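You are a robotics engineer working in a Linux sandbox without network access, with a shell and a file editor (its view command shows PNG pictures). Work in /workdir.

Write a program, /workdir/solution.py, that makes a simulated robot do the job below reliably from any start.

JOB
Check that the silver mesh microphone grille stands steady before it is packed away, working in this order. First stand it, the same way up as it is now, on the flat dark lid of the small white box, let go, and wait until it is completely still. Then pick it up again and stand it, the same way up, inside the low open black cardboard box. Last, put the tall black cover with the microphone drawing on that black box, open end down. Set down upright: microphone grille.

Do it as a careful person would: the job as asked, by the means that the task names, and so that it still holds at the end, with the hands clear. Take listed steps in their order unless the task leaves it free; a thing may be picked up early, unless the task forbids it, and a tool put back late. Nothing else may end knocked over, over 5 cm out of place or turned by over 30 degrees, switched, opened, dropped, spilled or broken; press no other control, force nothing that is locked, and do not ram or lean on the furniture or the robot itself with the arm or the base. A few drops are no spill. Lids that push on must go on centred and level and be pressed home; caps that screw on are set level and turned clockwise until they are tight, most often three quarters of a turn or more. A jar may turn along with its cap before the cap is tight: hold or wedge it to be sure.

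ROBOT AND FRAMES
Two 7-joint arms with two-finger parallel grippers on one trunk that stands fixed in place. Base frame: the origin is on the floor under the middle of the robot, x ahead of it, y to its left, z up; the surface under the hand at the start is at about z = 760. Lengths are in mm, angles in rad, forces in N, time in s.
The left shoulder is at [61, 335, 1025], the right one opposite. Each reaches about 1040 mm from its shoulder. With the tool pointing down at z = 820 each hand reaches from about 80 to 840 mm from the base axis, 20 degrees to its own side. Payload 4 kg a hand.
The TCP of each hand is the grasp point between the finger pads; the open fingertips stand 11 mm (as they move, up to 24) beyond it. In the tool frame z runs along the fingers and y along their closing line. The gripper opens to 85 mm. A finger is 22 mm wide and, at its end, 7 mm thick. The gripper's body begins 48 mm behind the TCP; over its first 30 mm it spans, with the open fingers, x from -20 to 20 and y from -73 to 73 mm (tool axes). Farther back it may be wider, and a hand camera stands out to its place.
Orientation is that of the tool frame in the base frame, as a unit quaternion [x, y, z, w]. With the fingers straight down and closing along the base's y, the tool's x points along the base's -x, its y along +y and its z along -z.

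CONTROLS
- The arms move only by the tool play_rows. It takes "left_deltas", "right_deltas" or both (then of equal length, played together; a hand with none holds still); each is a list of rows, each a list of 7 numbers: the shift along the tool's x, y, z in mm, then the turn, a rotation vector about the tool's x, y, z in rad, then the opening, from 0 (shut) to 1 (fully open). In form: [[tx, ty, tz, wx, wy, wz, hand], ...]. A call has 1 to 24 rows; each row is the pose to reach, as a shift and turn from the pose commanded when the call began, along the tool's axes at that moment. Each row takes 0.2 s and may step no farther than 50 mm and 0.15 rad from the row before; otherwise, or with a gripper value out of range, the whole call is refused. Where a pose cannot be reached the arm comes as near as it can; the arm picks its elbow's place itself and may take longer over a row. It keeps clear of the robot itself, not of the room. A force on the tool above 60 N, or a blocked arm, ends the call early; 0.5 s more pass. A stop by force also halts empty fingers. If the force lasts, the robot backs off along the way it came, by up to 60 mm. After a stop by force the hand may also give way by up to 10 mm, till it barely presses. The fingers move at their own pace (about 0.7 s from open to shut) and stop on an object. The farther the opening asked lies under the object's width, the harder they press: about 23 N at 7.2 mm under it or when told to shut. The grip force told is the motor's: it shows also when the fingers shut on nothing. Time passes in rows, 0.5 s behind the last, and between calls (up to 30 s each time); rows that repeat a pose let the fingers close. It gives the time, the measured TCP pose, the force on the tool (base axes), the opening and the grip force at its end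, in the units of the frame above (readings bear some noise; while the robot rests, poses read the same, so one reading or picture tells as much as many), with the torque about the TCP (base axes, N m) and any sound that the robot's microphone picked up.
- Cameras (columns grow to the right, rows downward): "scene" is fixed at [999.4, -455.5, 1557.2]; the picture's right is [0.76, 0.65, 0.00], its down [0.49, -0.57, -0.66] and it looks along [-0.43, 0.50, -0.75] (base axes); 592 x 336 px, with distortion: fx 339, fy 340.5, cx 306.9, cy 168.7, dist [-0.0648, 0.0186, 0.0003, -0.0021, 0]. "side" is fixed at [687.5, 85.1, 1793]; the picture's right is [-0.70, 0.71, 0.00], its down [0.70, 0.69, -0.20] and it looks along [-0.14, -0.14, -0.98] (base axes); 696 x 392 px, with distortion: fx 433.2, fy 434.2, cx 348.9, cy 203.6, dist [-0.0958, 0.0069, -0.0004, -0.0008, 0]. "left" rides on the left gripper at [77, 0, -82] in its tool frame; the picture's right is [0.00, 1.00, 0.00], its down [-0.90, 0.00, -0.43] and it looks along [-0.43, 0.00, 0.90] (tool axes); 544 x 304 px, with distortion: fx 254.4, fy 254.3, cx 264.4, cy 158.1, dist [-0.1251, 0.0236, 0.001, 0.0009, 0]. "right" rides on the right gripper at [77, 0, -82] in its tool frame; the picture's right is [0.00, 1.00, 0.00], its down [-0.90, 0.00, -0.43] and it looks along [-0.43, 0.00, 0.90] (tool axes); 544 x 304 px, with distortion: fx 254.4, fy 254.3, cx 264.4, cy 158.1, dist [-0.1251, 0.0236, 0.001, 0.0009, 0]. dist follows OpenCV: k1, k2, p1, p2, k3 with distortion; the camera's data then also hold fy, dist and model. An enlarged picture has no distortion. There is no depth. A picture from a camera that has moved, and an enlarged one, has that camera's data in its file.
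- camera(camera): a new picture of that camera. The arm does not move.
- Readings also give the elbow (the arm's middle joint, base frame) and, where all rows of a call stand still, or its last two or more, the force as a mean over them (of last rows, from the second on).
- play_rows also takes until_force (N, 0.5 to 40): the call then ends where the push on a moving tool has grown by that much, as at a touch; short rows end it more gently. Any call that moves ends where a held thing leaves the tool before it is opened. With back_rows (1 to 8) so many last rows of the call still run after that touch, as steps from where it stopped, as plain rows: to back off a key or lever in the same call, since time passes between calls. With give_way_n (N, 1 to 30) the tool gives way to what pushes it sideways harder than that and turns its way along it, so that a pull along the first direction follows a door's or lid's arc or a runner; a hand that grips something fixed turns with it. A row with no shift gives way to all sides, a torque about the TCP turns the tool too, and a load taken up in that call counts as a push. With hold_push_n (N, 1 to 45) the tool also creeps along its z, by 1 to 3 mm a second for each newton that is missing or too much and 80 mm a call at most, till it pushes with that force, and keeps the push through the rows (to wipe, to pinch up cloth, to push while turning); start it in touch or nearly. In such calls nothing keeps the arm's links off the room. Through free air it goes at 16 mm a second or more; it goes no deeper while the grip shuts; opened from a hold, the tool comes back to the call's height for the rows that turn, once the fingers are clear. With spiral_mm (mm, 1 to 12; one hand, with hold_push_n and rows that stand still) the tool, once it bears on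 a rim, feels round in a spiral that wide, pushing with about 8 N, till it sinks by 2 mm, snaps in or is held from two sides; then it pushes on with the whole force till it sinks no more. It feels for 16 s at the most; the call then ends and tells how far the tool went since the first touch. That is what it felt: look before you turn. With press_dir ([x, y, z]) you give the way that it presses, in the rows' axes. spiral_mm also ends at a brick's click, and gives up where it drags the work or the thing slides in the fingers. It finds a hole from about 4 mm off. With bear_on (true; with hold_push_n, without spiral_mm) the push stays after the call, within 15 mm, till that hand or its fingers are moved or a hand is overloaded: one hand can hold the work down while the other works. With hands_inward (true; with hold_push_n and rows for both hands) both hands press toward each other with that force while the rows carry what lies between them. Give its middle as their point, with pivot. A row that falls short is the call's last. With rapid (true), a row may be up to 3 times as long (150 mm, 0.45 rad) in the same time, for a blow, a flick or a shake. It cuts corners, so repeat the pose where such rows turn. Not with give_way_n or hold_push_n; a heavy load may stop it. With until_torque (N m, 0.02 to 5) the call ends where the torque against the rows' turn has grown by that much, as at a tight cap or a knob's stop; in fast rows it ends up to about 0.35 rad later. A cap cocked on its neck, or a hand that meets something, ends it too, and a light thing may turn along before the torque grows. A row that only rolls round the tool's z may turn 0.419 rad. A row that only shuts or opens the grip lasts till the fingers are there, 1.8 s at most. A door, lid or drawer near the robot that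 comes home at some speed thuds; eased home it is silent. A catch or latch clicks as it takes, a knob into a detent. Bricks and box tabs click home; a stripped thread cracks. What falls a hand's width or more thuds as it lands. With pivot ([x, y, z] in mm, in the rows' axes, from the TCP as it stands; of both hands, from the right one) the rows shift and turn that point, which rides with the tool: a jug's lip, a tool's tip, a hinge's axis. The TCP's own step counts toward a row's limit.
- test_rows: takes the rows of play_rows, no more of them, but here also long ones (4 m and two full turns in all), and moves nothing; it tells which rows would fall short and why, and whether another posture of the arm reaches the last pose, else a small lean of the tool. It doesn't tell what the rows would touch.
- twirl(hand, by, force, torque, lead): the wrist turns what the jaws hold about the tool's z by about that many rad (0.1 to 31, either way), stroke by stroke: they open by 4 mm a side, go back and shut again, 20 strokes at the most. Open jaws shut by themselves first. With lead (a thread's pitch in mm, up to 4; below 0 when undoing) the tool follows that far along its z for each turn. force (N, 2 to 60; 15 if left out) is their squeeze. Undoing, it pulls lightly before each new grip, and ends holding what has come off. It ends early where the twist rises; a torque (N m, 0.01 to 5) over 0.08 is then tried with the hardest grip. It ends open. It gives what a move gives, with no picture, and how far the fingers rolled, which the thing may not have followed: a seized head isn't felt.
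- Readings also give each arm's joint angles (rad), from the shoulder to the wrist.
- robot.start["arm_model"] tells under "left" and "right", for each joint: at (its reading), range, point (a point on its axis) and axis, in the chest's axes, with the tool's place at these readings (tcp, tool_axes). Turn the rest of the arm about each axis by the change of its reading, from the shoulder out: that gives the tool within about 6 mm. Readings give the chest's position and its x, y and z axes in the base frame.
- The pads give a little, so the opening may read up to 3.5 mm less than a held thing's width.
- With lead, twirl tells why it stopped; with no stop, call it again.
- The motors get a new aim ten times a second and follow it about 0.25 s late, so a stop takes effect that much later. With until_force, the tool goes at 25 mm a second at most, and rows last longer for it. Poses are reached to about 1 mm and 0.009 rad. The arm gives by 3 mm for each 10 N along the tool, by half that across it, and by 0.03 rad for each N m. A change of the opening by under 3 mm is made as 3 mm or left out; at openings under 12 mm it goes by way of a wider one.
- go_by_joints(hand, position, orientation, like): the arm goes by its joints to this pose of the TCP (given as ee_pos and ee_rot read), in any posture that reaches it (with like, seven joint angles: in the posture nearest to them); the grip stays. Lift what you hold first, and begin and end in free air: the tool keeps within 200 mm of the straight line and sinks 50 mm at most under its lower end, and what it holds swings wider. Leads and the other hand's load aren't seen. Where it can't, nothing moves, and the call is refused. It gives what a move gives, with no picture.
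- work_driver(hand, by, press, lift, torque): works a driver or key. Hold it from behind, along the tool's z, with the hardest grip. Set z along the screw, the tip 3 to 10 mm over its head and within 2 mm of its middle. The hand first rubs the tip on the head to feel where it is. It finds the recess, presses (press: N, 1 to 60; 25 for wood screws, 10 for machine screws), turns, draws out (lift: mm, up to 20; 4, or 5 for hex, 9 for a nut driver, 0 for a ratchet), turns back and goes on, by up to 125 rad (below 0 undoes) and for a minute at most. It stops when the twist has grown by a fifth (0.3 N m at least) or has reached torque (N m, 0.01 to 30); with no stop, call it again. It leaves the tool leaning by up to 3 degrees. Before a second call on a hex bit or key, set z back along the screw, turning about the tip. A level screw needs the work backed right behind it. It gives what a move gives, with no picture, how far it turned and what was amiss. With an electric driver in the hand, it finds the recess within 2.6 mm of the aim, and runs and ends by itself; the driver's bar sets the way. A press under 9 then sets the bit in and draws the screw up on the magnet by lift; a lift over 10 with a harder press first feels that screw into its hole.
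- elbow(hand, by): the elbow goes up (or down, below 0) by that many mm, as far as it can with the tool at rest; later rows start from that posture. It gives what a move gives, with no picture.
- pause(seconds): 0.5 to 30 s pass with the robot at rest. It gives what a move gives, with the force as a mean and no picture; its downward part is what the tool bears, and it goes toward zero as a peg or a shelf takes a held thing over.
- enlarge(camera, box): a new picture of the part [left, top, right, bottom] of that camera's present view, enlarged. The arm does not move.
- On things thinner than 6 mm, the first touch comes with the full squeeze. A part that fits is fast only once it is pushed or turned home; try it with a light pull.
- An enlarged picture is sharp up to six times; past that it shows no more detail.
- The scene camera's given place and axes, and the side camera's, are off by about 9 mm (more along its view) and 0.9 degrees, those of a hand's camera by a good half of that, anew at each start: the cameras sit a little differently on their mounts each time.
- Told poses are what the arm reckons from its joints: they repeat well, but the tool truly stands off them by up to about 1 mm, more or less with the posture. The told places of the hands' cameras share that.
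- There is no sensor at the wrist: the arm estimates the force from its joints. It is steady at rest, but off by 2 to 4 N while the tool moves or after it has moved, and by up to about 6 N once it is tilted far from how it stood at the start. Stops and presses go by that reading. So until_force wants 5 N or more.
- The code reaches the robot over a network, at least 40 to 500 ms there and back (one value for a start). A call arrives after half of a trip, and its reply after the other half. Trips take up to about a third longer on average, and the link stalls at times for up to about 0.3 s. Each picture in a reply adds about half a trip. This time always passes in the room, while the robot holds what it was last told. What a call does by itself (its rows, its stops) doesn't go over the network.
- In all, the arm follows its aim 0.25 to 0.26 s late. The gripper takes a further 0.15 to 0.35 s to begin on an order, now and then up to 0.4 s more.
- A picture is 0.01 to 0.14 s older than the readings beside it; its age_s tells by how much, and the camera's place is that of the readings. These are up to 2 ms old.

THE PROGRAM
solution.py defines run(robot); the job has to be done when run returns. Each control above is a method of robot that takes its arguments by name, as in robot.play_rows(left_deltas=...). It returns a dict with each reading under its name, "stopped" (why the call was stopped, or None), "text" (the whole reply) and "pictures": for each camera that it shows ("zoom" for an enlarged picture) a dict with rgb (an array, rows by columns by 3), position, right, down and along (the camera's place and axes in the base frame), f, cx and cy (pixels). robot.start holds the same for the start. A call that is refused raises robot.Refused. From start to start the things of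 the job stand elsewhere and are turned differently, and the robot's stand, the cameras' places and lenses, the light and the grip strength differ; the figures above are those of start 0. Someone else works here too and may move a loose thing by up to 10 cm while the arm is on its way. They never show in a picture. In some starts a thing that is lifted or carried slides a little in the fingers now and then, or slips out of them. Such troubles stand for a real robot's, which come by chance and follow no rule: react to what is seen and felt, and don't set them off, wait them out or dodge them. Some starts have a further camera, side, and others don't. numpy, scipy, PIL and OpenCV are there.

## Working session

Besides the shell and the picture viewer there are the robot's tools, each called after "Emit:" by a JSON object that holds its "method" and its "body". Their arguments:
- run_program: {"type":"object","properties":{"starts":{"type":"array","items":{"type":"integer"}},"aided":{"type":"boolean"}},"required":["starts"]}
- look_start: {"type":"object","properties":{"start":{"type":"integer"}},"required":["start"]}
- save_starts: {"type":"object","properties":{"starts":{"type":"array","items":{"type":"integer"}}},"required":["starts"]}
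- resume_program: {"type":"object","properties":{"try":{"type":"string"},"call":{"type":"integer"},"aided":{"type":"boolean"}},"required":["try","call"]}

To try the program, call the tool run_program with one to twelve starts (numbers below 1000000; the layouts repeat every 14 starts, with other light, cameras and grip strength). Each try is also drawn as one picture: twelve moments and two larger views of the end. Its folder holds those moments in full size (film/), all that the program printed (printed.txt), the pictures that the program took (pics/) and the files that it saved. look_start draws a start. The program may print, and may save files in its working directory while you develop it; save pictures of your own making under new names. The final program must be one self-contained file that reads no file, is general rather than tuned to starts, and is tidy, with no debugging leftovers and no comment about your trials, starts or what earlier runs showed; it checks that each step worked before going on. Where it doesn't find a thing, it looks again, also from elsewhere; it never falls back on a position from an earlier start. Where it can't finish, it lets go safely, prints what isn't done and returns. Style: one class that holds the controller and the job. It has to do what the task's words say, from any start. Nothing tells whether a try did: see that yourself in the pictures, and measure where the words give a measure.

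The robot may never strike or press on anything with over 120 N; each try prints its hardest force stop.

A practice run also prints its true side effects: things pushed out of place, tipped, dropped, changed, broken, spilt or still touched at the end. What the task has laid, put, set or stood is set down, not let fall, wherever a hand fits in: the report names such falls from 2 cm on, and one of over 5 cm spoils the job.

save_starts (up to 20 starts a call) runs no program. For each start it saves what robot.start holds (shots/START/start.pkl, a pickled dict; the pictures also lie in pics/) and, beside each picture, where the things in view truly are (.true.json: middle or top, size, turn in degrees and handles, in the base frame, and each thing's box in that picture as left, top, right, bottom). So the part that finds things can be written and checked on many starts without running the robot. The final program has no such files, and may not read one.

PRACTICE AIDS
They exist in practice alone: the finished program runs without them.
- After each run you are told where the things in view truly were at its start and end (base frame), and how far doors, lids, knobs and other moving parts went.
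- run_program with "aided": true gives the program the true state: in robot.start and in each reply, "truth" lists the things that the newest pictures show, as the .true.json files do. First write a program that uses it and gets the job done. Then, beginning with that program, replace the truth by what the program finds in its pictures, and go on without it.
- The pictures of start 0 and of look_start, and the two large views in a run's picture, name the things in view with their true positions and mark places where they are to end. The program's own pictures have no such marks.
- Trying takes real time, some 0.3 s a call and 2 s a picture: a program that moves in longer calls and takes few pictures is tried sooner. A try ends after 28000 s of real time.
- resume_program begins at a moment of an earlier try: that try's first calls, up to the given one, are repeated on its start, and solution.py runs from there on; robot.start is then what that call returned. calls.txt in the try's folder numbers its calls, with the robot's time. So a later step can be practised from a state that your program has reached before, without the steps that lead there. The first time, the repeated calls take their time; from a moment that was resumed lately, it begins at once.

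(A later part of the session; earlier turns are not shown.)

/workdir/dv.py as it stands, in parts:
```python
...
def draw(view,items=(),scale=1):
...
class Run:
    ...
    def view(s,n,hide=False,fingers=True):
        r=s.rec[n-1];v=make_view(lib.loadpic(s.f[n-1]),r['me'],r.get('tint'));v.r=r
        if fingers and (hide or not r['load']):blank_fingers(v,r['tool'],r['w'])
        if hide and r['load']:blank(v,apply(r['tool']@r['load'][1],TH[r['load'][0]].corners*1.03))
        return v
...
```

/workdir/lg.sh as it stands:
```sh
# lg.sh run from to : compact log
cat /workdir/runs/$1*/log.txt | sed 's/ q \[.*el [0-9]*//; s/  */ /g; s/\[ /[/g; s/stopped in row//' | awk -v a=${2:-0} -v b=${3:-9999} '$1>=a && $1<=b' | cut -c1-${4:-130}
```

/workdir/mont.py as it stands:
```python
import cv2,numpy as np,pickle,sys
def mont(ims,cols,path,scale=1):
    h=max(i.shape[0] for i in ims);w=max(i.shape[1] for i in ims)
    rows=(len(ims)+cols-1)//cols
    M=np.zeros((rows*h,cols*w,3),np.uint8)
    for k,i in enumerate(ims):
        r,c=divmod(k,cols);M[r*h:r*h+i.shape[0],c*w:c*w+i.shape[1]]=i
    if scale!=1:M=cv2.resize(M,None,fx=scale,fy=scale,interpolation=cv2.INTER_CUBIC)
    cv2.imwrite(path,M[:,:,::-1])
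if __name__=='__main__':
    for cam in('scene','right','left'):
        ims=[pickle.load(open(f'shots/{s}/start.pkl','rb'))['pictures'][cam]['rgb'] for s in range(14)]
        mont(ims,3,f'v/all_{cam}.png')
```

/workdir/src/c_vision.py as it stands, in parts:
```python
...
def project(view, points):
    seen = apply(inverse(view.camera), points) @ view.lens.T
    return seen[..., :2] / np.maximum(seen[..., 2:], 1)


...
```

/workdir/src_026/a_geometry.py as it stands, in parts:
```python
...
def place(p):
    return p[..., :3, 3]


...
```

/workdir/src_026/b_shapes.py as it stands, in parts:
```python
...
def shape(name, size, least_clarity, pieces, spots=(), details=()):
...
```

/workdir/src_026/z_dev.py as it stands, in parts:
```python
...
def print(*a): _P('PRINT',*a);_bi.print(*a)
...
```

```bash
cd /workdir; sed -n 268,300p src/d_robot.py; sh lg.sh 038_start64 32 48 220; sh lg.sh 038_start54 70 92 220; ls runs/038*60*
```

```text
        for _ in range(4):
            guess = self.search(thing) if guess is None else guess
            self.swing(viewpoint(guess))
            found = self.spot(thing, guess)
            if found is None:
                self.overview = []
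            elif apart(found, guess) < 15:
                return found
            guess = found
        raise RuntimeError('the %s does not stay in sight' % thing.name)

    def fit_load(self, thing, guess):
        """Close views of a thing in the fingers, and the pose that fits them best."""
        views = [self.look(apply(guess, part), at_load=True) for part in (thing.corners, *thing.details)]
        freedom = np.array([1.5, 0.7, 1.5, 0, 2, 0 if thing.round else 0.5])
        found = refine_widely(thing, guess, views, freedom, (3, 1, 3, 1, 4, 1))
        _, clear, miss = match(thing, found, views[0])
        if clear < 0.9 * thing.least_clarity or miss > 0.7:
            raise RuntimeError('the %s does not show in the fingers' % thing.name)
        return views, refine(thing, found, views, freedom / 2)

    def still_holds(self):
        return abs(self.state['left_grip_width'] - self.load.width) < 6 and self.state['left_grasp_force'] > 1.5

    def check_load(self):
        """Tells where the load is, allowing for any slide in the fingers since it was taken."""
        load = self.load
        for _ in range(2):
            if not self.still_holds():
                raise RuntimeError('the %s slipped out' % load.thing.name)
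            guess = self.tool() @ load.held @ load.fit_bias
            views, found = self.fit_load(load.thing, guess)
            if shift_in_view(load.thing, guess, found, views[0]) < (1.1 if load.thing.round else 1.5):
 32 85.9 go_b [401. 325.5 990. ] az -63 t 55 F [2.0, -1.3, -0.9] w 85.2 0.0 
 33 86.7 play [401.4 326.2 955.2] az -64 t 55 F [3.1, -1.7, 0.9] w 85.2 0.1 
 35 86.7 see grille pic 18 [426. 274.1 760. ] err [-1. 1.1 0.5 0. 0. 0. ] m 1.00 0.71 0.00
 36 88.7 play [400.6 325.7 955.2] az -64 t 55 F [4.4, -1.3, 0.6] w 66.5 0.0 
 37 90.2 play [417.6 289.1 837.5] az -64 t 55 F [2.1, -0.2, 2.0] w 66.5 0.1 
 38 90.2 see grille pic 19 [426.1 273.6 760. ] err [-0.9 0.6 0.5 0. 0. 0. ] m 1.00 0.73 0.00
 39 93.4 play [423.2 281.2 787.7] az -63 t 55 F [3.2, -0.1, 0.5] w 66.5 0.0 
 40 93.4 see grille pic 20 [425.9 273.3 760. ] err [-1.1 0.3 0.5 0. 0. 0. ] m 1.00 0.69 0.00
 41 95.4 play [423. 281.4 787.9] az -63 t 55 F [3.2, 0.0, 0.6] w 47.2 17.4 
 43 96.6 play [422.5 281.2 798.6] az -63 t 55 F [3.6, -0.7, -0.6] w 47.2 17.7 
 44 96.6 load grille pic 22 [425. 273.3 770.7] err [-2. 0.2 0.2 0. 0.2 0. ] shift [-0. -0. -0.] [0. 0. 0.]
 45 98.4 play [423. 281.3 945.7] az -63 t 54 F [2.4, 0.3, -0.1] w 43.5 0.0 STOP  5 (left hand): the held thing left the tool; the commanded pose is now the 
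 45 98.4 PRINT Setback: the hand did not get up:  5 (left hand): the held thing left the tool; the commanded pose is now the measured one
 46 99.9 paus [423.1 281.2 945.6] az -63 t 54 F [2.4, 0.9, -0.1] w 43.5 0.0 
 47 101.1 play [423.1 281.3 945.6] az -63 t 54 F [2.3, 0.9, -0.1] w 50.5 0.1 
 48 102.2 play [422.5 281.1 975.8] az -63 t 54 F [2.5, 0.8, -1.9] w 50.5 0.1 
 71 125.6 see black box pic 35 [891.2 55.6 760. ] err [-1.8 0.6 0. 0. 0. 0. ] m 1.00 0.71 0.00
 72 127.8 play [795.9 88.3 955.3] az -19 t 55 F [-2.3, -1.5, 0.0] w 65.3 0.1 
 73 129.2 play [814.7 -10.9 955.8] az -25 t 55 F [-3.3, -3.2, -1.8] w 65.3 0.1 
 75 129.2 see grille pic 37 [865.8 -35. 809.4] err [-1.2 1. -1.1 0. 0. 0. ] m 1.00 0.71 0.00
 76 132.8 play [814.5 -10.6 955.6] az -25 t 55 F [-2.7, -2.2, -1.7] w 48.0 0.0 
 77 133.9 play [845.8 -25.7 928.7] az -25 t 55 F [-1.8, -1.1, -2.6] w 48.0 0.1 
 78 133.9 see grille pic 38 [865.7 -35. 811. ] err [-1.3 1. 0.5 0. 0. 0. ] m 1.00 0.69 0.00
 79 137.4 play [854.5 -30. 878.8] az -25 t 55 F [-2.3, -0.1, -2.5] w 48.0 0.0 
 80 137.4 see grille pic 39 [865.6 -35. 811. ] err [-1.4 1. 0.5 0. 0. 0. ] m 1.00 0.72 0.00
 81 140.0 play [854.6 -29.7 879.3] az -25 t 55 F [-2.0, -0.3, -2.6] w 32.0 18.5 
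 83 141.7 play [854.6 -30. 891. ] az -25 t 55 F [-2.7, -1.4, -2.0] w 32.0 18.8 
 84 141.7 load grille pic 41 [865.6 -35.8 822.7] err [-1.4 0.2 0.2 0. 0. 0. ] shift [0. 0. 0.] [0. 0. 0.]
 85 141.7 see black box pic 42 [891.9 55.1 760. ] err [-1.1 0.1 0. -0.7 0. 0. ] m 0.33 0.73 0.00
 86 144.1 play [859.1 1.3 891. ] az -25 t 55 F [-1.9, -3.1, -1.1] w 27.2 0.1 STOP  7 (left hand): the held thing left the tool; the commanded pose is now the 
 86 144.1 PRINT Setback: the hand did not get through:  7 (left hand): the held thing left the tool; the commanded pose is now the measured one
 87 145.7 paus [859. 1.2 890.8] az -25 t 55 F [-1.7, -3.1, -1.1] w 27.2 0.0 
 88 146.9 play [859. 1.3 890.8] az -25 t 55 F [-1.7, -3.1, -1.0] w 33.9 0.0 
 89 148.1 play [858.7 1. 920.5] az -25 t 55 F [-1.2, -0.3, -2.2] w 33.9 0.0 
 90 149.7 play [859.1 0.9 921.2] az -25 t 55 F [-1.8, -1.0, -1.9] w 85.1 0.1 
 91 150.6 play [858.8 1.3 939.8] az -25 t 55 F [-4.2, -1.9, -2.7] w 85.1 0.1 
 92 152.0 play [796.2 87.6 940.6] az -19 t 55 F [-0.7, -0.1, -1.1] w 85.1 0.1 
calls.txt
film
film.png
log.txt
pics
printed.txt
rec.pkl
solution.py
```

```bash
cd /workdir; cat src/a_geometry.py src/b_shapes.py src/c_vision.py
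```

```text
"""Stand a microphone grille on a white box, then in its black box, and cover that box.

The left hand does the work and its camera does all the seeing: things are found by fitting
the edges of their known shapes to the pictures.  Lengths are in mm, angles in degrees.
"""
from contextlib import suppress
from itertools import combinations, product
from types import SimpleNamespace

import cv2
import numpy as np
from scipy.optimize import least_squares
from scipy.spatial.transform import Rotation

UP = np.array([0.0, 0.0, 1.0])
DESK = 760.0


# ---------------------------------------------------------------- poses (4 x 4, base frame)

def pose(position=(0, 0, 0), turn=(0, 0, 0)):
    """Pose(s) from a position and a rotation vector in degrees."""
    position, turn = np.broadcast_arrays(np.asarray(position, float), np.asarray(turn, float))
    result = np.tile(np.eye(4), position.shape[:-1] + (1, 1))
    result[..., :3, :3] = Rotation.from_rotvec(np.radians(turn)).as_matrix()
    result[..., :3, 3] = position
    return result


def level(position, heading):
    """An upright pose whose x axis has that compass heading."""
    return pose(position, np.multiply.outer(heading, UP))


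def aimed(position, heading, tilt):
    """A tool pose, camera on top, with the fingers tilted from straight down toward a heading."""
    return level(position, heading) @ pose(turn=(0, -tilt, 0)) @ pose(turn=(180, 0, 0))


def turned(start, heading):
    """The same pose, turned about its own z axis to about that heading."""
    return start @ level((0, 0, 0), heading - heading_of(start))


def shifted(start, shift):
    return pose(shift) @ start


def inverse(p):
    return np.linalg.inv(p)


def place(p):
    return p[..., :3, 3]


def apply(p, points):
    return np.asarray(points, float) @ p[:3, :3].T + place(p)


def heading_of(p):
    return np.degrees(np.arctan2(p[1, 0], p[0, 0]))


def lean_of(p):
    return np.degrees(np.arccos(np.clip(p[2, 2], -1, 1)))


def apart(a, b):
    return np.linalg.norm(place(a) - place(b))


def turn_between(a, b):
    return np.degrees(Rotation.from_matrix(a[:3, :3].T @ b[:3, :3]).as_rotvec())


def between(a, b, part):
    return shifted(a, part * (place(b) - place(a))) @ pose(turn=part * turn_between(a, b))


# ---------------------------------------------------------------- shapes
# A shape is a set of short edge pieces and of spots of known tone, each with the direction from
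# which it can be seen.  Its origin is the middle of its foot, and x runs along its longer side.
# A tone is a range of brightness and of purple tint, in log colours against those of the desk.

ALONG_PIECE = np.linspace(0.1, 0.9, 5)
BRIGHTNESS_AND_TINT = np.array([(1 / 3, 0.5), (1 / 3, -1), (1 / 3, 0.5)], np.float32)
BLACK, DARK = (-3, -0.15, -0.6, 0.15), (-1.6, -0.1, -0.3, 0.15)
MAUVE, WHITE = (-0.7, 0.018, 0.25, 0.1), (0.35, -0.1, 2, 0.1)


def sides(length, width):
    """(first corner, second corner, outward direction) for the four sides of a rectangle."""
    corners = np.array([(1, -1, 0), (1, 1, 0), (-1, 1, 0), (-1, -1, 0)]) * (length / 2, width / 2, 0)
    outward = np.array([(1, 0, 0), (0, 1, 0), (-1, 0, 0), (0, -1, 0)])
    return zip(corners, np.roll(corners, -1, 0), outward)


def line(a, b, facing, pieces):
    return [(a + np.outer((i + ALONG_PIECE) / pieces, b - a), facing) for i in range(pieces)]


def rectangle(length, width, height, out=0, up=1, pieces=3):
    return [piece for a, b, n in sides(length, width)
            for piece in line(a + height * UP, b + height * UP, out * n + up * UP, pieces)]


def uprights(length, width, height):
    return [piece for a, b, n in sides(length, width) for corner in (a, b)
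            for piece in line(corner, corner + height * UP, n - 0.25 * UP, 2)]


def circle(radius, height, out=0, up=1):
    angles = (np.arange(12)[:, None] + ALONG_PIECE) * np.pi / 6
    spokes = np.stack([np.cos(angles), np.sin(angles), 0 * angles], -1)
    return [(radius * s + height * UP, out * s[2] + up * UP) for s in spokes]


def top_spots(length, width, height, tone):
    return [((x * length, y * width, height), UP, tone) for x in (-0.38, 0, 0.38) for y in (-0.33, 0, 0.33)]


def wall_spots(length, width, height, tone, out=1):
    return [(a + part * (b - a) + height * UP, out * n - 0.35 * UP, tone)
            for a, b, n in sides(length, width) for part in (0.15, 0.38, 0.62, 0.85)]


def shape(name, size, least_clarity, pieces, spots=(), details=()):
    edges, edge_facing = (np.array(part) for part in zip(*pieces))
    spots, spot_facing, tones = (np.reshape([spot[i] for spot in spots], (-1, n)) for i, n in enumerate((3, 3, 4)))
    return SimpleNamespace(name=name, size=np.array(size, float), round=size[0] == size[1],
                           corners=np.array(list(product((-0.5, 0.5), (-0.5, 0.5), (0, 1)))) * size,
                           least_clarity=least_clarity, details=details, edges=edges, edge_facing=edge_facing,
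                           spots=spots, spot_facing=spot_facing, tones=tones)


GRILLE = shape('grille', (48, 48, 55), 0.5,
               circle(16.35, 55) + circle(14.25, 55) + circle(14.25, 48, -1, -0.2)
               + circle(16.35, 48, 1, -0.2) + circle(24, 24, 1, 0.3))
WHITE_BOX = shape('white box', (102, 87, 51), 0.4,
                  rectangle(102, 87, 51) + rectangle(90, 78, 0, 1, -0.18),
                  top_spots(102, 87, 51, MAUVE) + wall_spots(96, 81, 18, WHITE))
BLACK_BOX = shape('black box', (112, 62, 50), 0.58,
                  rectangle(112, 62, 50) + rectangle(106, 56, 50),
                  wall_spots(112, 62, 35, BLACK) + wall_spots(106, 56, 35, BLACK, -1))
COVER = shape('cover', (120, 70, 126), 0.46,
              rectangle(119.4, 69.3, 126, pieces=6) + rectangle(120, 70, 0, 1, -0.2) + uprights(120, 70, 126),
              top_spots(120, 70, 126, DARK),
              [list(product(end, (-35, 35), [126])) for end in ((-60, -35), (25, 60))])


# ---------------------------------------------------------------- seeing

SHARP = 0.5


def lens_of(picture):
    return np.array([[picture['f'], 0, picture['cx']], [0, picture.get('fy', picture['f']), picture['cy']], [0, 0, 1]])


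def make_view(picture, mount_error, desk_tint=None):
    """A picture without distortion, in log colours, with its camera's told and true pose."""
    colours = np.log(picture['rgb'].astype(np.float32) + 12)
    lens = lens_of(picture)
    if 'dist' in picture:
        taken, margin = lens, np.array([48, 28])
        lens = taken + np.pad(margin[:, None], ((0, 1), (2, 0)))
        size = tuple(int(n) for n in colours.shape[1::-1] + 2 * margin)
        maps = cv2.initUndistortRectifyMap(taken, np.array(picture['dist']), None, lens, size, cv2.CV_32FC1)
        colours = sample(colours, maps)
    camera = pose(picture['position'])
    camera[:3, :3] = np.column_stack([picture['right'], picture['down'], picture['along']])
    brightness, tint = (colours @ BRIGHTNESS_AND_TINT).T
    desk_tone = np.array([np.nanpercentile(brightness, 75), np.nanmedian(tint) if desk_tint is None else desk_tint])
    return SimpleNamespace(colours=colours, lens=lens, told=camera, camera=camera @ mount_error,
                           desk_tone=desk_tone, blurred={})


def blank_fingers(view, tool, opening):
    half, tip = opening / 2, 11 + 13 * np.sqrt(1 - min(opening / 85, 1))
    pad = (half, tip + 2), (half + 10, tip + 2), (half, -20), (half + 16, -20)
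    link = (half + 22, tip - 32), (half, tip - 40), (75, -55), (half / 2, -55)
    for side in (-1, 1):
        for outline, width in ((pad, 13), (link, 22)):
            blank(view, apply(tool, [(x, side * y, z) for x in (-width, width) for y, z in outline]))


def blank(view, points):
    """Leaves out of a view whatever the hull of these points hides."""
    hull = cv2.convexHull(np.clip(project(view, points), -2e4, 2e4).astype(np.int32))
    hidden = cv2.fillConvexPoly(np.zeros(view.colours.shape[:2], np.uint8), hull, 1)
    view.colours[hidden > 0] = np.nan


def project(view, points):
    seen = apply(inverse(view.camera), points) @ view.lens.T
    return seen[..., :2] / np.maximum(seen[..., 2:], 1)


def project_all(view, poses, points):
    """Columns and rows (2 x points x poses) at which a thing's points show, for many poses."""
    matrices = (view.lens @ inverse(view.camera)[:3] @ poses).transpose(1, 2, 0).astype(np.float32)
    seen = np.c_[points, np.ones(len(points))].astype(np.float32) @ matrices
    return seen[:2] / np.maximum(seen[2], 1)


def faces_camera(view, poses, points, facing):
    cameras = np.einsum('nji,nj->in', poses[:, :3, :3], place(view.camera) - place(poses))
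    return facing @ cameras > np.sum(facing * points, 1, keepdims=True)


def sample(image, pixels):
    """The colours at these columns and rows; NaN outside the picture."""
    return cv2.remap(image, pixels[0], pixels[1], cv2.INTER_LINEAR, borderValue=(np.nan,) * 3)


def blurred(view, sigma):
    if sigma not in view.blurred:
        valid = np.isfinite(view.colours).astype(np.float32)
        total, weight = (cv2.GaussianBlur(a, (0, 0), sigma) for a in (np.nan_to_num(view.colours), valid))
        view.blurred[sigma] = total / np.where(valid > 0, weight, np.nan)
    return view.blurred[sigma]


def clarity(thing, poses, view, blur):
    """How clear (0 to 1) each edge piece is at each pose; NaN where it cannot be seen."""
    distance = np.linalg.norm(place(poses).mean(0) + thing.size[2] * UP - place(view.camera))
    gap = 2 ** (round(2 * np.log2(max(blur * view.lens[0, 0] / distance, 0.7))) / 2)
    pieces, count = thing.edges.shape[:2]
    pixels = project_all(view, poses, thing.edges.reshape(-1, 3))
    dx, dy = pixels[:, count - 1::count] - pixels[:, ::count]
    across = np.repeat(np.stack([dy, -dx]) * (gap / (np.hypot(dx, dy) + 1e-6)), count, 1)
    image = blurred(view, 0.7 * gap)
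    steps = (sample(image, pixels + across) - sample(image, pixels - across)).reshape(pieces, count, -1, 3)
    size = lambda colour: np.sqrt(np.einsum('...i,...i', colour, colour))
    step = steps.mean(1)
    strength, scatter = size(step), size(steps - step[:, None]).mean(1)
    shows = faces_camera(view, poses, thing.edges[:, count // 2], thing.edge_facing)
    if thing.round:  # circles seen nearly edge-on would match any straight line
        sight = place(view.camera) - place(poses) - thing.size[2] * poses[:, :3, 2]
        shows &= np.sum(sight * poses[:, :3, 2], 1) > 0.35 * np.linalg.norm(sight, axis=1)
    return np.where(shows, strength / (strength + scatter + 0.1), np.nan)


def off_tone(thing, poses, view):
    """How far (0 to 1) each spot is from its tone at each pose; NaN where it cannot be seen."""
    tone = sample(blurred(view, 2.0), project_all(view, poses, thing.spots)) @ BRIGHTNESS_AND_TINT - view.desk_tone
    miss = np.maximum(thing.tones[:, None, :2] - tone, tone - thing.tones[:, None, 2:]) * (4, 50)
    shows = faces_camera(view, poses, thing.spots, thing.spot_facing)
    return np.where(shows, np.clip(np.maximum(miss[..., 0], miss[..., 1]), 0, 1), np.nan)


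def total(measure, poses, views):
    parts = np.array_split(poses, 1 + len(poses) // 500)
    return sum(np.concatenate([np.nansum(measure(part, view), 0) for part in parts]) for view in views)


def edge_merit(thing, poses, views, blur=SHARP, by_chance=0.3):
    return total(lambda part, view: clarity(thing, part, view, blur) - by_chance, poses, views)


def tone_merit(thing, poses, views):
    if not len(thing.spots):
        return np.zeros(len(poses))
    return total(lambda part, view: 0.25 - off_tone(thing, part, view), poses, views)


def varied(thing, at, changes):
    """Poses changed by (three shifts, three turns) in the thing's own axes, about the middle of its top."""
    top = pose(thing.size[2] * UP)
    return at @ top @ pose(changes[..., :3], changes[..., 3:]) @ inverse(top)


def refine(thing, guess, views, freedom):
    """The pose near a guess that fits best; freedom is by how much it may be varied."""
    random = np.random.default_rng(0)
    best, scatter = np.zeros(6), np.diag(np.square(freedom, dtype=float))
    count = 70 * np.count_nonzero(freedom)
    for blur in np.r_[np.geomspace(max(freedom[0] / 2, SHARP), SHARP, 6), [SHARP] * 4]:
        changes = random.multivariate_normal(best, scatter, count)
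        elite = changes[np.argsort(-edge_merit(thing, varied(thing, guess, changes), views, blur))[:count // 10]]
        best, scatter = elite.mean(0), 0.3 * scatter + 0.7 * np.cov(elite.T)
    return varied(thing, guess, best)


def refine_widely(thing, guess, views, freedom, factor):
    """Like refine, but a clearly better fit up to factor times as far off wins."""
    changes = np.random.default_rng(0).normal(size=(6000, 6)) * freedom * factor
    poses = varied(thing, guess, changes)
    rivals = poses[np.argsort(-edge_merit(thing, poses, views[:1], thing.size[1] / 45))[:5]]
    fits = np.array([refine(thing, start, views, freedom) for start in (guess, *rivals)])
    merits = edge_merit(thing, fits, views)
    return fits[np.argmax(merits)] if merits.max() > 1.2 * merits[0] else fits[0]


def may_rest(thing, poses):
    """Tells which poses are about upright, and on the desk or on one of the boxes."""
    lowest = place(poses)[:, 2] + (0 if thing.round else (poses[:, 2, :3] @ thing.corners.T).min(1))
    return (lowest > DESK - 8) & (lowest < DESK + 65) & (poses[:, 2, 2] > 0.77)


def refine_grille(at, view):
    """The grille's pose at any height and modest lean, if that fits clearly better than the given."""
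    def merit(poses, blur=SHARP):
        return np.where(may_rest(GRILLE, poses), edge_merit(GRILLE, poses, [view], blur), -np.inf)

    random = np.random.default_rng(0)
    sight = apply(at, GRILLE.size[2] * UP) - place(view.camera)
    spread = np.array([3, 3, 6, 14, 14, 0])
    poses = varied(GRILLE, at, random.normal(size=(15000, 6)) * spread * (1, 1, 0, 1, 1, 1))
    poses = shifted(poses, np.outer(random.uniform(-0.3, 0.3, len(poses)), sight))
    fits = np.array([refine(GRILLE, start, [view], spread / 3) for start in poses[np.argsort(-merit(poses, 1))[:8]]])
    best = refine(GRILLE, fits[np.argmax(merit(fits))], [view], spread / 9)
    if merit(best[None])[0] < 1.2 * merit(at[None])[0] or match(GRILLE, best, view)[1] < GRILLE.least_clarity + 0.1:
        return at
    best = straightened(GRILLE, best, 7)
    return best if apart(best, at) > 5 or lean_of(best) > 1 else at


def fallen(thing, near, views):
    """A thing's pose, standing or leaning on others, about where it was lost."""
    random = np.random.default_rng(0)
    spread, nudge, by_chance = (((25, 25, 25, 16, 16, 0), np.array([0.5, 0.5, 0.5, 1, 1, 0]), 0.45) if thing.round else
                                ((55, 55, 25, 6, 14, 16), np.array([1, 1, 1, 0.6, 0.6, 0.6]), 0.3))
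    poses = varied(thing, near, random.normal(size=(100000, 6)) * spread)
    for scale, kept in ((6, 800), (4, 400), (3, 100), (2, 40)):
        poses = poses[may_rest(thing, poses)]
        best = poses[np.argsort(-edge_merit(thing, poses, views, scale * nudge[0], by_chance))[:kept]]
        poses = varied(thing, best[:, None], random.normal(size=(8000 // kept, 6)) * scale * nudge).reshape(-1, 4, 4)
    return settled(straightened(thing, refine(thing, best[0], views, 2 * nudge), 7 if thing.round else 2.5), DESK)


def straightened(thing, at, most_lean=90):
    """Upright, with the top where it is, unless it leans by more than that."""
    top = thing.size[2] * UP
    return level(apply(at, top) - top, heading_of(at)) if lean_of(at) < most_lean else at


def settled(at, *heights):
    """An upright pose is put at whichever of these heights it nearly has."""
    gap = min((height - place(at)[2] for height in heights), key=abs)
    return shifted(at, gap * UP) if abs(gap) < 6 and lean_of(at) < 1 else at


def candidates(thing, views, centre, reach, count, heights=0):
    """The most promising upright poses within reach (x, y) of a centre and at such heights over it, best first."""
    step, by_chance = (3, 0.5) if thing.round else (6, 0.3)
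    freedom = np.array([step / 2, step / 2, 0, 0, 0, 0 if thing.round else 5])
    headings = 0 if thing.round else np.arange(-90, 90, 10)
    grid = np.reshape(np.meshgrid(*(np.arange(-r, r + 1, step) for r in reach), heights, headings), (4, -1)).T
    poses = level(centre + grid[:, :3], grid[:, 3])
    scores = tone_merit(thing, poses, views)
    if len(thing.spots):
        likely = np.argsort(-scores)[:len(poses) // 10]
        poses, scores = poses[likely], scores[likely]
    scores += edge_merit(thing, poses, views, 0.55 * step, by_chance)
    nudges = np.unique(list(product((-1, 0, 1), repeat=6)) * freedom * 2 / 3, axis=0)
    poses = varied(thing, poses[np.argsort(-scores)[:400], None], nudges).reshape(-1, 4, 4)
    scores = tone_merit(thing, poses, views) + edge_merit(thing, poses, views, 0.2 * step, by_chance)
    found = []
    for _ in range(count):
        best = poses[np.argmax(scores)]
        scores[np.linalg.norm(place(poses) - place(best), axis=1) < max(1.5 * step, reach[0] / 25)] = -np.inf
        found.append(refine(thing, best, views, freedom / 2))
    found = np.array(found)
    return found[np.argsort(-edge_merit(thing, found, views, SHARP, by_chance) - tone_merit(thing, found, views))]


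def match(thing, at, view):
    """(share of the edges facing the camera that are in sight, their mean clarity, mean tone miss)."""
    edges = clarity(thing, at[None], view, SHARP)
    edges = edges[np.isfinite(edges)]
    facing = faces_camera(view, at[None], thing.edges[:, 2], thing.edge_facing).sum()
    tones = off_tone(thing, at[None], view) if len(thing.spots) else np.zeros(0)
    return (len(edges) / facing, edges.sum() / max(len(edges), 1),
            np.nansum(tones) / max(np.isfinite(tones).sum(), 1))


def recognised(thing, at, view, least_in_sight=0.4):
    in_sight, clear, miss = match(thing, at, view)
    return in_sight > least_in_sight and clear > thing.least_clarity + 0.25 * np.clip(miss - 0.3, 0, 0.4)


def shift_in_view(thing, a, b, view):
    """By how much, across the line of sight, a thing's top differs between two poses."""
    top = thing.edges[thing.edges[..., 2] == thing.size[2]]
    pixels = np.linalg.norm(project(view, apply(a, top)) - project(view, apply(b, top)), axis=1)
    return np.max(pixels * np.linalg.norm(apply(a, top) - place(view.camera), axis=1)) / view.lens[0, 0]


def features(view):
    """Rays (camera axes) and descriptors of a view's distinctive points."""
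    grey = view.colours.mean(2) - view.desk_tone[0]
    mask = cv2.erode(np.isfinite(grey).astype(np.uint8), np.ones((9, 9), np.uint8))
    image = np.clip(170 + 100 * np.nan_to_num(grey), 0, 255).astype(np.uint8)
    keys, marks = cv2.SIFT_create(1500, contrastThreshold=0.015, enable_precise_upscale=True).detectAndCompute(image, mask)
    rays = np.array([(*key.pt, 1) for key in keys]) @ inverse(view.lens).T
    return rays, np.sqrt(marks / marks.sum(1, keepdims=True))


def mount_error(views):
    """How the camera truly sits against its told pose: so that rays to the same points meet."""
    pairs = []
    for (a, (rays_a, marks_a)), (b, (rays_b, marks_b)) in combinations([(v.told, features(v)) for v in views], 2):
        same = [(m.queryIdx, m.trainIdx) for m, other in cv2.BFMatcher().knnMatch(marks_a, marks_b, k=2)
                if m.distance < 0.8 * other.distance]
        if len(same) > 5 and apart(a, b) > 15:
            pairs.append((a, b, rays_a[np.array(same)[:, 0]], rays_b[np.array(same)[:, 1]]))

    def misses(x):
        error, result = pose(x[:3], x[3:]), []
        for a, b, rays_a, rays_b in pairs:
            a, b = a @ error, b @ error
            rays_a, rays_b = rays_a @ a[:3, :3].T, rays_b @ b[:3, :3].T
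            plane_a, plane_b = (np.cross(place(b) - place(a), rays) for rays in (rays_a, rays_b))
            result.append(np.sum(plane_a * rays_b, 1) / np.sqrt(np.sum(plane_a ** 2 + plane_b ** 2, 1)))
        return np.concatenate(result) * views[0].lens[0, 0]

    x, likely = np.zeros(6), np.array([5, 5, 5, 0.6, 0.6, 0.6])
    for pixels in (4, 1.5, 0.5, 0.25):
        kept = np.abs(misses(x)) < 4 * pixels
        x = least_squares(lambda x: np.r_[misses(x)[kept], x / likely * pixels], x,
                          loss='cauchy', f_scale=pixels, x_scale=likely).x
    return pose(x[:3], x[3:])
```

```bash
cd /workdir; sed -n 300,326p src/d_robot.py; ls shots | head -80 | tr '\n' ' '; ls shots/0 shots/0/pics; cat dv.py; cat src/z_dev.py src/y_drop.py mkres.py
```

```text
            if shift_in_view(load.thing, guess, found, views[0]) < (1.1 if load.thing.round else 1.5):
                break
            load.held = inverse(self.tool()) @ found @ inverse(load.fit_bias)
        return self.tool() @ load.held

    # ------------------------------------------------------------ picking and placing

    def take(self, thing, at, grasp, opening, width, squeeze, release, pace):
        """Picks up the thing standing at a pose, looking again at each stage of the way down."""
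        self.grip(opening)
        for back, up in ((10, 50), (0, 0), (0, 0)):
            self.move(standoff(at @ grasp, back, up), step=30 if up else 10, **({} if up else {'until_force': 10}))
            before, at = at, self.examine(thing, at)
            if at is None or apart(at, before) > 12:
                raise RuntimeError('the %s has moved' % thing.name)
            if not up and apart(at, before) < 2:
                break
        if abs(self.grip(width - squeeze) - width) > 2.5 or self.state['left_grasp_force'] < 2:
            raise RuntimeError('the %s is not gripped' % thing.name)
        at = shifted(at, -place(inverse(self.tool()) @ at)[1] * self.tool()[:3, 1])
        views, fit = self.fit_load(thing, at)
        at = refine(thing, at, views, (1.5, 0.7, 0, 0, 0, 0 if thing.round else 0.5))
        self.load = SimpleNamespace(thing=thing, held=inverse(self.tool()) @ at, fit_bias=inverse(at) @ fit,
                                    width=width, origin=at, grasp=self.tool(), release=release, pace=pace)
        self.move(shifted(self.tool(), 11 * UP), step=6)
        if place(self.check_load())[2] < place(at)[2] + 4:
            raise RuntimeError('the %s did not come up' % thing.name)
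0 1 10 11 12 13 2 3 4 5 6 7 8 9 shots/0:
pics
start.pkl

shots/0/pics:
000_left.json
000_left.png
000_left.true.json
000_right.json
000_right.png
000_right.true.json
000_scene.json
000_scene.png
000_scene.true.json
000_side.json
000_side.png
000_side.true.json
import glob,json,time,pickle
exec(''.join(open(f'/workdir/src/{n}.py').read() for n in('a_geometry','b_shapes','c_vision')))
import lib,cal
from mont import mont
np.set_printoptions(precision=2,suppress=True,linewidth=170)
MOUNT=pose((77,0,-82));a=np.radians(25.5);MOUNT[:3,:3]=np.array([[0,1,0],[-np.cos(a),0,-np.sin(a)],[-np.sin(a),0,np.cos(a)]]).T
def lv(path,opening=85):
    p=lib.loadpic(path);c=pose(p['position']);c[:3,:3]=np.column_stack([p['right'],p['down'],p['along']])
    v=make_view(p,pose());blank_fingers(v,c@inverse(MOUNT),opening);return v
def truth(k):
    T={}
    for f in glob.glob(f'shots/{k}/pics/*.true.json')+glob.glob(f'shots/{k}/*.true.json'):
        d=json.load(open(f))
        for t in (d if isinstance(d,list) else d.get('things',[])):
            if 'centre' in t:T[t['name']]=t
    return T
NAMES={'grille':'microphone grille','cover':'microphone box lid','white box':'cable box lid','black box':'microphone box'}
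def draw(view,items=(),scale=1):
    i=lib.gam(np.clip(np.nan_to_num(np.exp(view.colours)-12,nan=255),0,255).astype(np.uint8))
    i=cv2.resize(i,None,fx=scale,fy=scale,interpolation=cv2.INTER_CUBIC)
    for th,p in items:
        c=clarity(th,p[None],view,.5)[:,0];px=(project(view,apply(p,th.edges))+.5)*scale-.5
        for s,v in zip(px,c):
            if np.isfinite(v):
                for u in s:cv2.circle(i,(int(u[0]*16),int(u[1]*16)),12,(0,255,0) if v>.45 else (255,255,0) if v>.3 else (255,0,0),-1,cv2.LINE_AA,4)
    return i
class Run:
    def __init__(s,name):
        s.d=glob.glob(f'/workdir/runs/{name}*')[0];s.rec,s.ev=pickle.load(open(s.d+'/rec.pkl','rb'))
        s.f=[f for f in sorted(glob.glob(s.d+'/pics/*.png')) if not f.split('/')[-1].startswith('000')]
    def view(s,n,hide=False,fingers=True):
        r=s.rec[n-1];v=make_view(lib.loadpic(s.f[n-1]),r['me'],r.get('tint'));v.r=r
        if fingers and (hide or not r['load']):blank_fingers(v,r['tool'],r['w'])
        if hide and r['load']:blank(v,apply(r['tool']@r['load'][1],TH[r['load'][0]].corners*1.03))
        return v
    def shot(s,n,hide=False,extra=()):
        i=draw(s.view(n,hide),[(TH[e['thing']],e['at']) for e in s.ev if e['pic']==n]+list(extra));i=cv2.resize(i,(544,304),interpolation=cv2.INTER_AREA)
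        cv2.putText(i,str(n),(5,20),0,.6,(255,128,0),2);return i
TH={t.name:t for t in(GRILLE,WHITE_BOX,BLACK_BOX,COVER)}

def tpose(r,th):
    t=r['T'][NAMES[th.name]];return level(np.r_[t['centre'][:2],t['foot_top_z'][0]],t['yaw']+(0 if th is WHITE_BOX else 90)),t['tilt']


import pickle as _pk, traceback as _tb, builtins as _bi
np.set_printoptions(precision=1,suppress=True,linewidth=200)
_N={'grille':'microphone grille','cover':'microphone box lid','white box':'cable box lid','black box':'microphone box'}
_D=SimpleNamespace(log=None,T={},rec=[],n=0,ev=[],pic=0,t=0)
def _P(*a): _bi.print('%3d %5.1f'%(_D.n,_D.t),*a,file=_D.log,flush=True)
def print(*a): _P('PRINT',*a);_bi.print(*a)
def _err(thing,p):
    t=_D.T.get(_N[thing.name])
    if not t or p is None:return None
    c=apply(p,(0,0,thing.size[2]/2));e=c-t['centre']
    if thing is WHITE_BOX:e[2]=0
    return np.r_[e,0 if thing.round else (heading_of(p)-t['yaw']+45)%90-45,lean_of(p),t['tilt']]
_rec=recognised
def recognised(thing,at,view,*a):
    r=_rec(thing,at,view,*a);e=_err(thing,at);m=match(thing,at,view)
    _P('   see' if r else '   NOT',thing.name,'pic',_D.pic,place(at),'err',e,'m %.2f %.2f %.2f'%m)
    _D.ev.append(dict(pic=_D.pic,thing=thing.name,at=at,err=e,m=m,ok=r,where=[f.name for f in _tb.extract_stack()[-6:-1]]));return r
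class Dev(GrillePacker):
    def call(s,control,**k):
        r=super().call(control,**k);_D.n+=1;_D.t=r.get('time_s',_D.t)
        for t in r.get('truth',[]):
            if 'centre' in t and t['name'] in _N.values():
                o=_D.T.get(t['name'])
                if o and not s.load and np.linalg.norm(np.subtract(o['centre'],t['centre']))>6:_P('MOVED',t['name'],o['centre'],o['yaw'],'->',t['centre'],t['yaw'],t['tilt'])
                _D.T[t['name']]=t
        if control in('camera','enlarge'):
            _D.pic+=1;_D.rec.append(dict(tool=s.tool(),w=s.state['left_grip_width'],T=dict(_D.T),load=s.load and (s.load.thing.name,s.load.held),me=s.mount_error,tint=s.desk_tint,n=_D.n))
        elif 'right_deltas' not in k:
            extra=[l for l in r['text'].split('\n') if not l.startswith(('left_','right_','time','chest','truth','stopped')) and 'joints allow' not in l]
            T=s.tool();_P(control[:4],place(T),'az %.0f t %.0f'%(heading_of(T),180-lean_of(T)),'F',r.get('left_ft_force'),'w',r.get('left_grip_width'),r.get('left_grasp_force'),'q',np.array(r.get('left_joint angles')),'el %.0f'%r['left_elbow'][2],('STOP '+r['stopped'][:90]) if r['stopped'] else '',extra or '')
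        return r
    def calibrate(s,v):
        super().calibrate(v);_P('cal',np.round(place(s.mount_error),2).tolist(),np.round(turn_between(pose(),s.mount_error),2).tolist())
    def attempt(s,step): _P('=====',step.__name__);return super().attempt(step)
def run(robot):
    _D.log=open('log.txt','w')
    try:Dev(robot).run()
    finally:_pk.dump((_D.rec,_D.ev),open('rec.pkl','wb'))
_cl=Dev.check_load
def _check(s):
    th=s.load.thing;g=s.tool()@s.load.held;r=_cl(s)
    _P('   load',th.name,'pic',_D.pic,place(r),'err',_err(th,r),'shift',place(inverse(g)@r),turn_between(g,r));_D.ev.append(dict(pic=_D.pic,thing=th.name,at=r,err=_err(th,r),m=(0,0,0),ok=True,where=['load']));return r
Dev.check_load=_check


_mv=Dev.try_move
def _try(s,target,*a,**k):
    r=_mv(s,target,*a,**k)
    if not hasattr(s,'case'):
        s.case=CASES.get(int(s.robot.start['left_ee_pos'][2]),'none');s.dropped=False;_P('CASE',s.case);_bi.print('CASE',s.case)
    if s.load and not s.dropped:
        st=[f.name for f in _tb.extract_stack()];at=s.tool()@s.load.held;z=place(at)[2];nm=s.load.thing.name
        box=s.known['black box'];d=np.linalg.norm((place(at)-place(box))[:2])
        go={'none':False,'hook':nm=='cover' and 'fit_cover' in st,
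            'over':nm=='cover' and d<10 and 'fit_cover' not in st,
            'in5':nm=='cover' and 'fit_cover' in st and z<812 and lean_of(at)<3,
            'before':nm=='cover' and 90<d<110,
            'lift':nm=='cover' and 'take' in st,
            'gband':nm=='grille' and 'confirm' in st and 'stand_on_lid' in st and d<220 and z<860,
            'gbox':nm=='grille' and 'stand_in_box' in st and d<22 and 'set_down' in st}[s.case]
        if go:
            s.dropped=True;_P('DROP at',place(at));o=s.opening;s.grip(min(85,o+12));s.call('pause',seconds=1);s.grip(o)
    return r
Dev.try_move=_try
# mkres.py RUN call step [extra code]: dev build that resumes with the state of RUN at that call
from dv import *
import sys,os
R=Run(sys.argv[1]);n=int(sys.argv[2]);pic=max(i for i,r in enumerate(R.rec,1) if r['n']<=n);r=R.rec[pic-1]
known={e['thing']:e['at'].tolist() for e in R.ev if e['pic']<=pic and e['ok'] and e['where']!=['load']}
os.system('sh mk.sh dev')
open('solution.py','a').write(f'''
def run(robot):
    _D.log=open('log.txt','w')
    start=dict(robot.start);start.update(robot.camera(camera='left'))
    s=Dev(type('R',(),dict(start=start,Refused=robot.Refused,__getattr__=lambda _,k:getattr(robot,k)))())
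    s.known={{k:np.array(v) for k,v in {known}.items()}};s.mount_error=np.array({r['me'].tolist()});s.desk_tint={float(r['tint'])}
    s.calibrate=lambda v:None;s.opening=min(85,start['left_grip_width']);_D.n={n}
    try:
        {sys.argv[4] if len(sys.argv)>4 else 'pass'}
        for st in {sys.argv[3].split(',')}:
            if not s.attempt(getattr(s,st)):break
    finally:_pk.dump((_D.rec,_D.ev),open('rec.pkl','wb'))
''')
```

View /workdir/runs/038_start64/film.png

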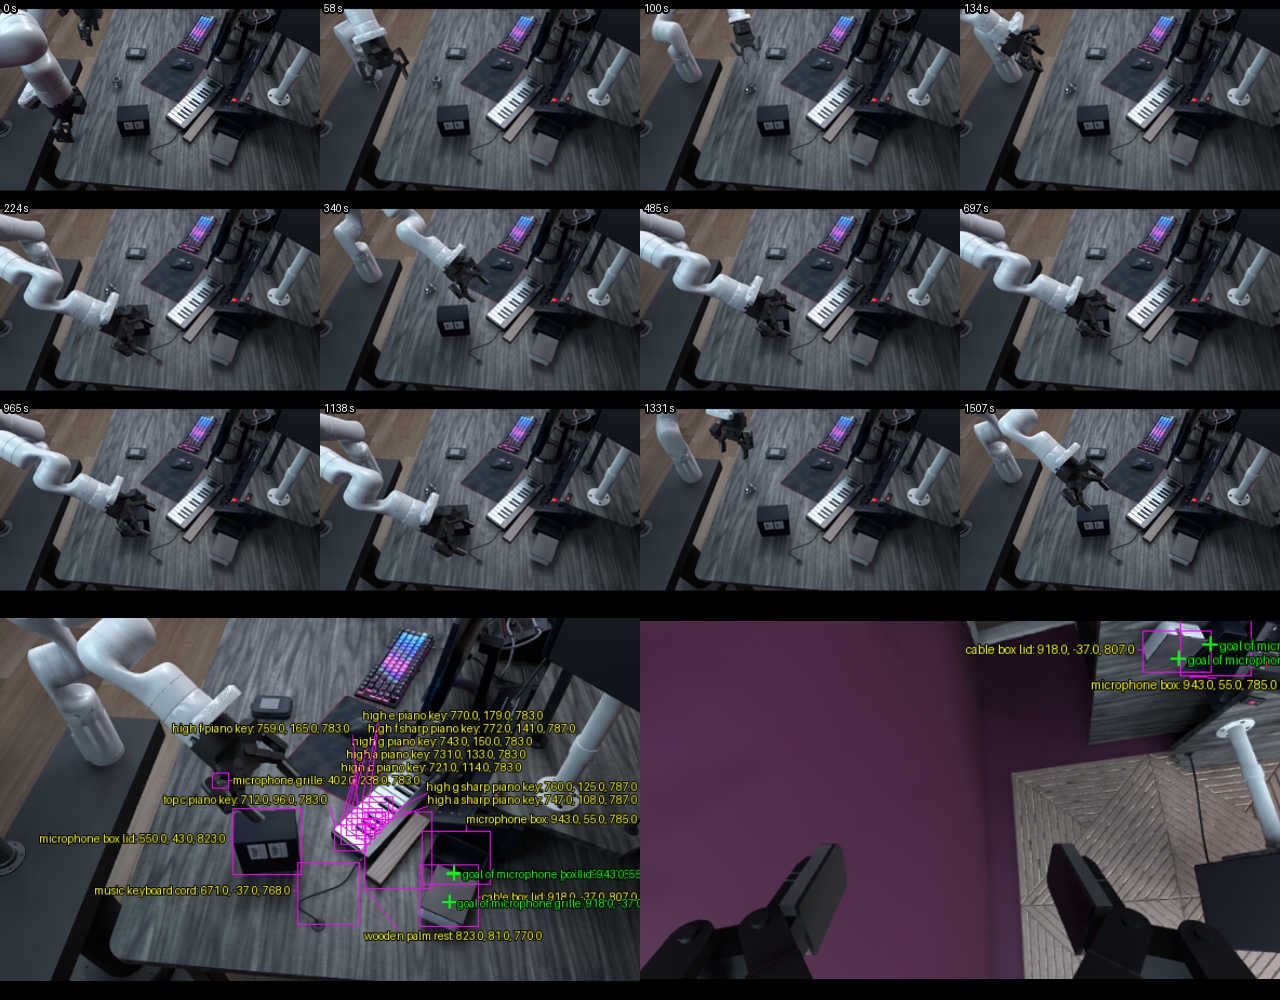

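```bash
cd /workdir; cat > q2.py <<'E'
from dv import *
R=Run('038_start64')
ims=[]
for n in range(23,60):
    r=R.rec[n-1];t=r['T'].get('microphone grille')
    v=R.view(n);c=np.array([402,238,783.])
    p=project(v,c[None])[0];h,w=v.colours.shape[:2]
    if 20<p[0]<w-20 and 20<p[1]<h-20:
        d=np.linalg.norm(c-place(v.camera));s=v.lens[0,0]*60/d
        i=draw(v);M=np.array([[150/s,0,150-p[0]*150/s],[0,150/s,150-p[1]*150/s]])
        j=cv2.warpAffine(i,M,(300,300),flags=cv2.INTER_CUBIC);cv2.putText(j,'%d d%.0f %.1fpx/mm'%(n,d,s/60),(5,20),0,.6,(255,128,0),2);ims.append(j)
print(t)
mont(ims[:8],4,'v/a.png')
E
python q2.py; python - <<'E'
import json,glob
d=json.load(open('/workdir/shots/8/pics/000_side.true.json'))
for t in (d if isinstance(d,list) else d['things']):
    if 'key' not in t['name'] or 'keyboard' in t['name']: print({k:v for k,v in t.items() if k not in('box',)})
E
```

```text
{'name': 'microphone grille', 'centre': [402.0, 238.0, 783.0], 'size': [48.0, 46.0, 55.0], 'yaw': 139.0, 'tilt': 90, 'foot_top_z': [760.0, 806.0]}
{'name': 'microphone grille', 'centre': [427.0, 273.0, 787.0], 'size': [48.0, 46.0, 55.0], 'yaw': 162.0, 'tilt': 0, 'foot_top_z': [760.0, 815.0]}
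{'name': 'cable box lid', 'centre': [918.0, -38.0, 807.0], 'size': [102.0, 87.0, 8.0], 'yaw': -112.0, 'tilt': 0, 'foot_top_z': [803.0, 811.0]}
{'name': 'microphone box', 'top': [943.0, 55.0, 764.0], 'size': [54.0, 100.0], 'yaw': -115.0}
{'name': 'microphone box lid', 'centre': [550.0, 43.0, 823.0], 'size': [71.0, 122.0, 126.0], 'yaw': 99.0, 'tilt': 0, 'foot_top_z': [760.0, 886.0]}
{'name': 'microphone box', 'centre': [943.0, 55.0, 785.0], 'size': [70.0, 120.0, 50.0], 'yaw': -115.0, 'tilt': 0, 'foot_top_z': [760.0, 810.0]}
{'name': 'music keyboard cord', 'centre': [671.0, -37.0, 768.0], 'corners': [[738.0, 36.0, 775.0], [738.0, 36.0, 775.0], [622.0, -68.0, 766.0], [665.0, -100.0, 771.0]], 'top_z': 780.0}
```

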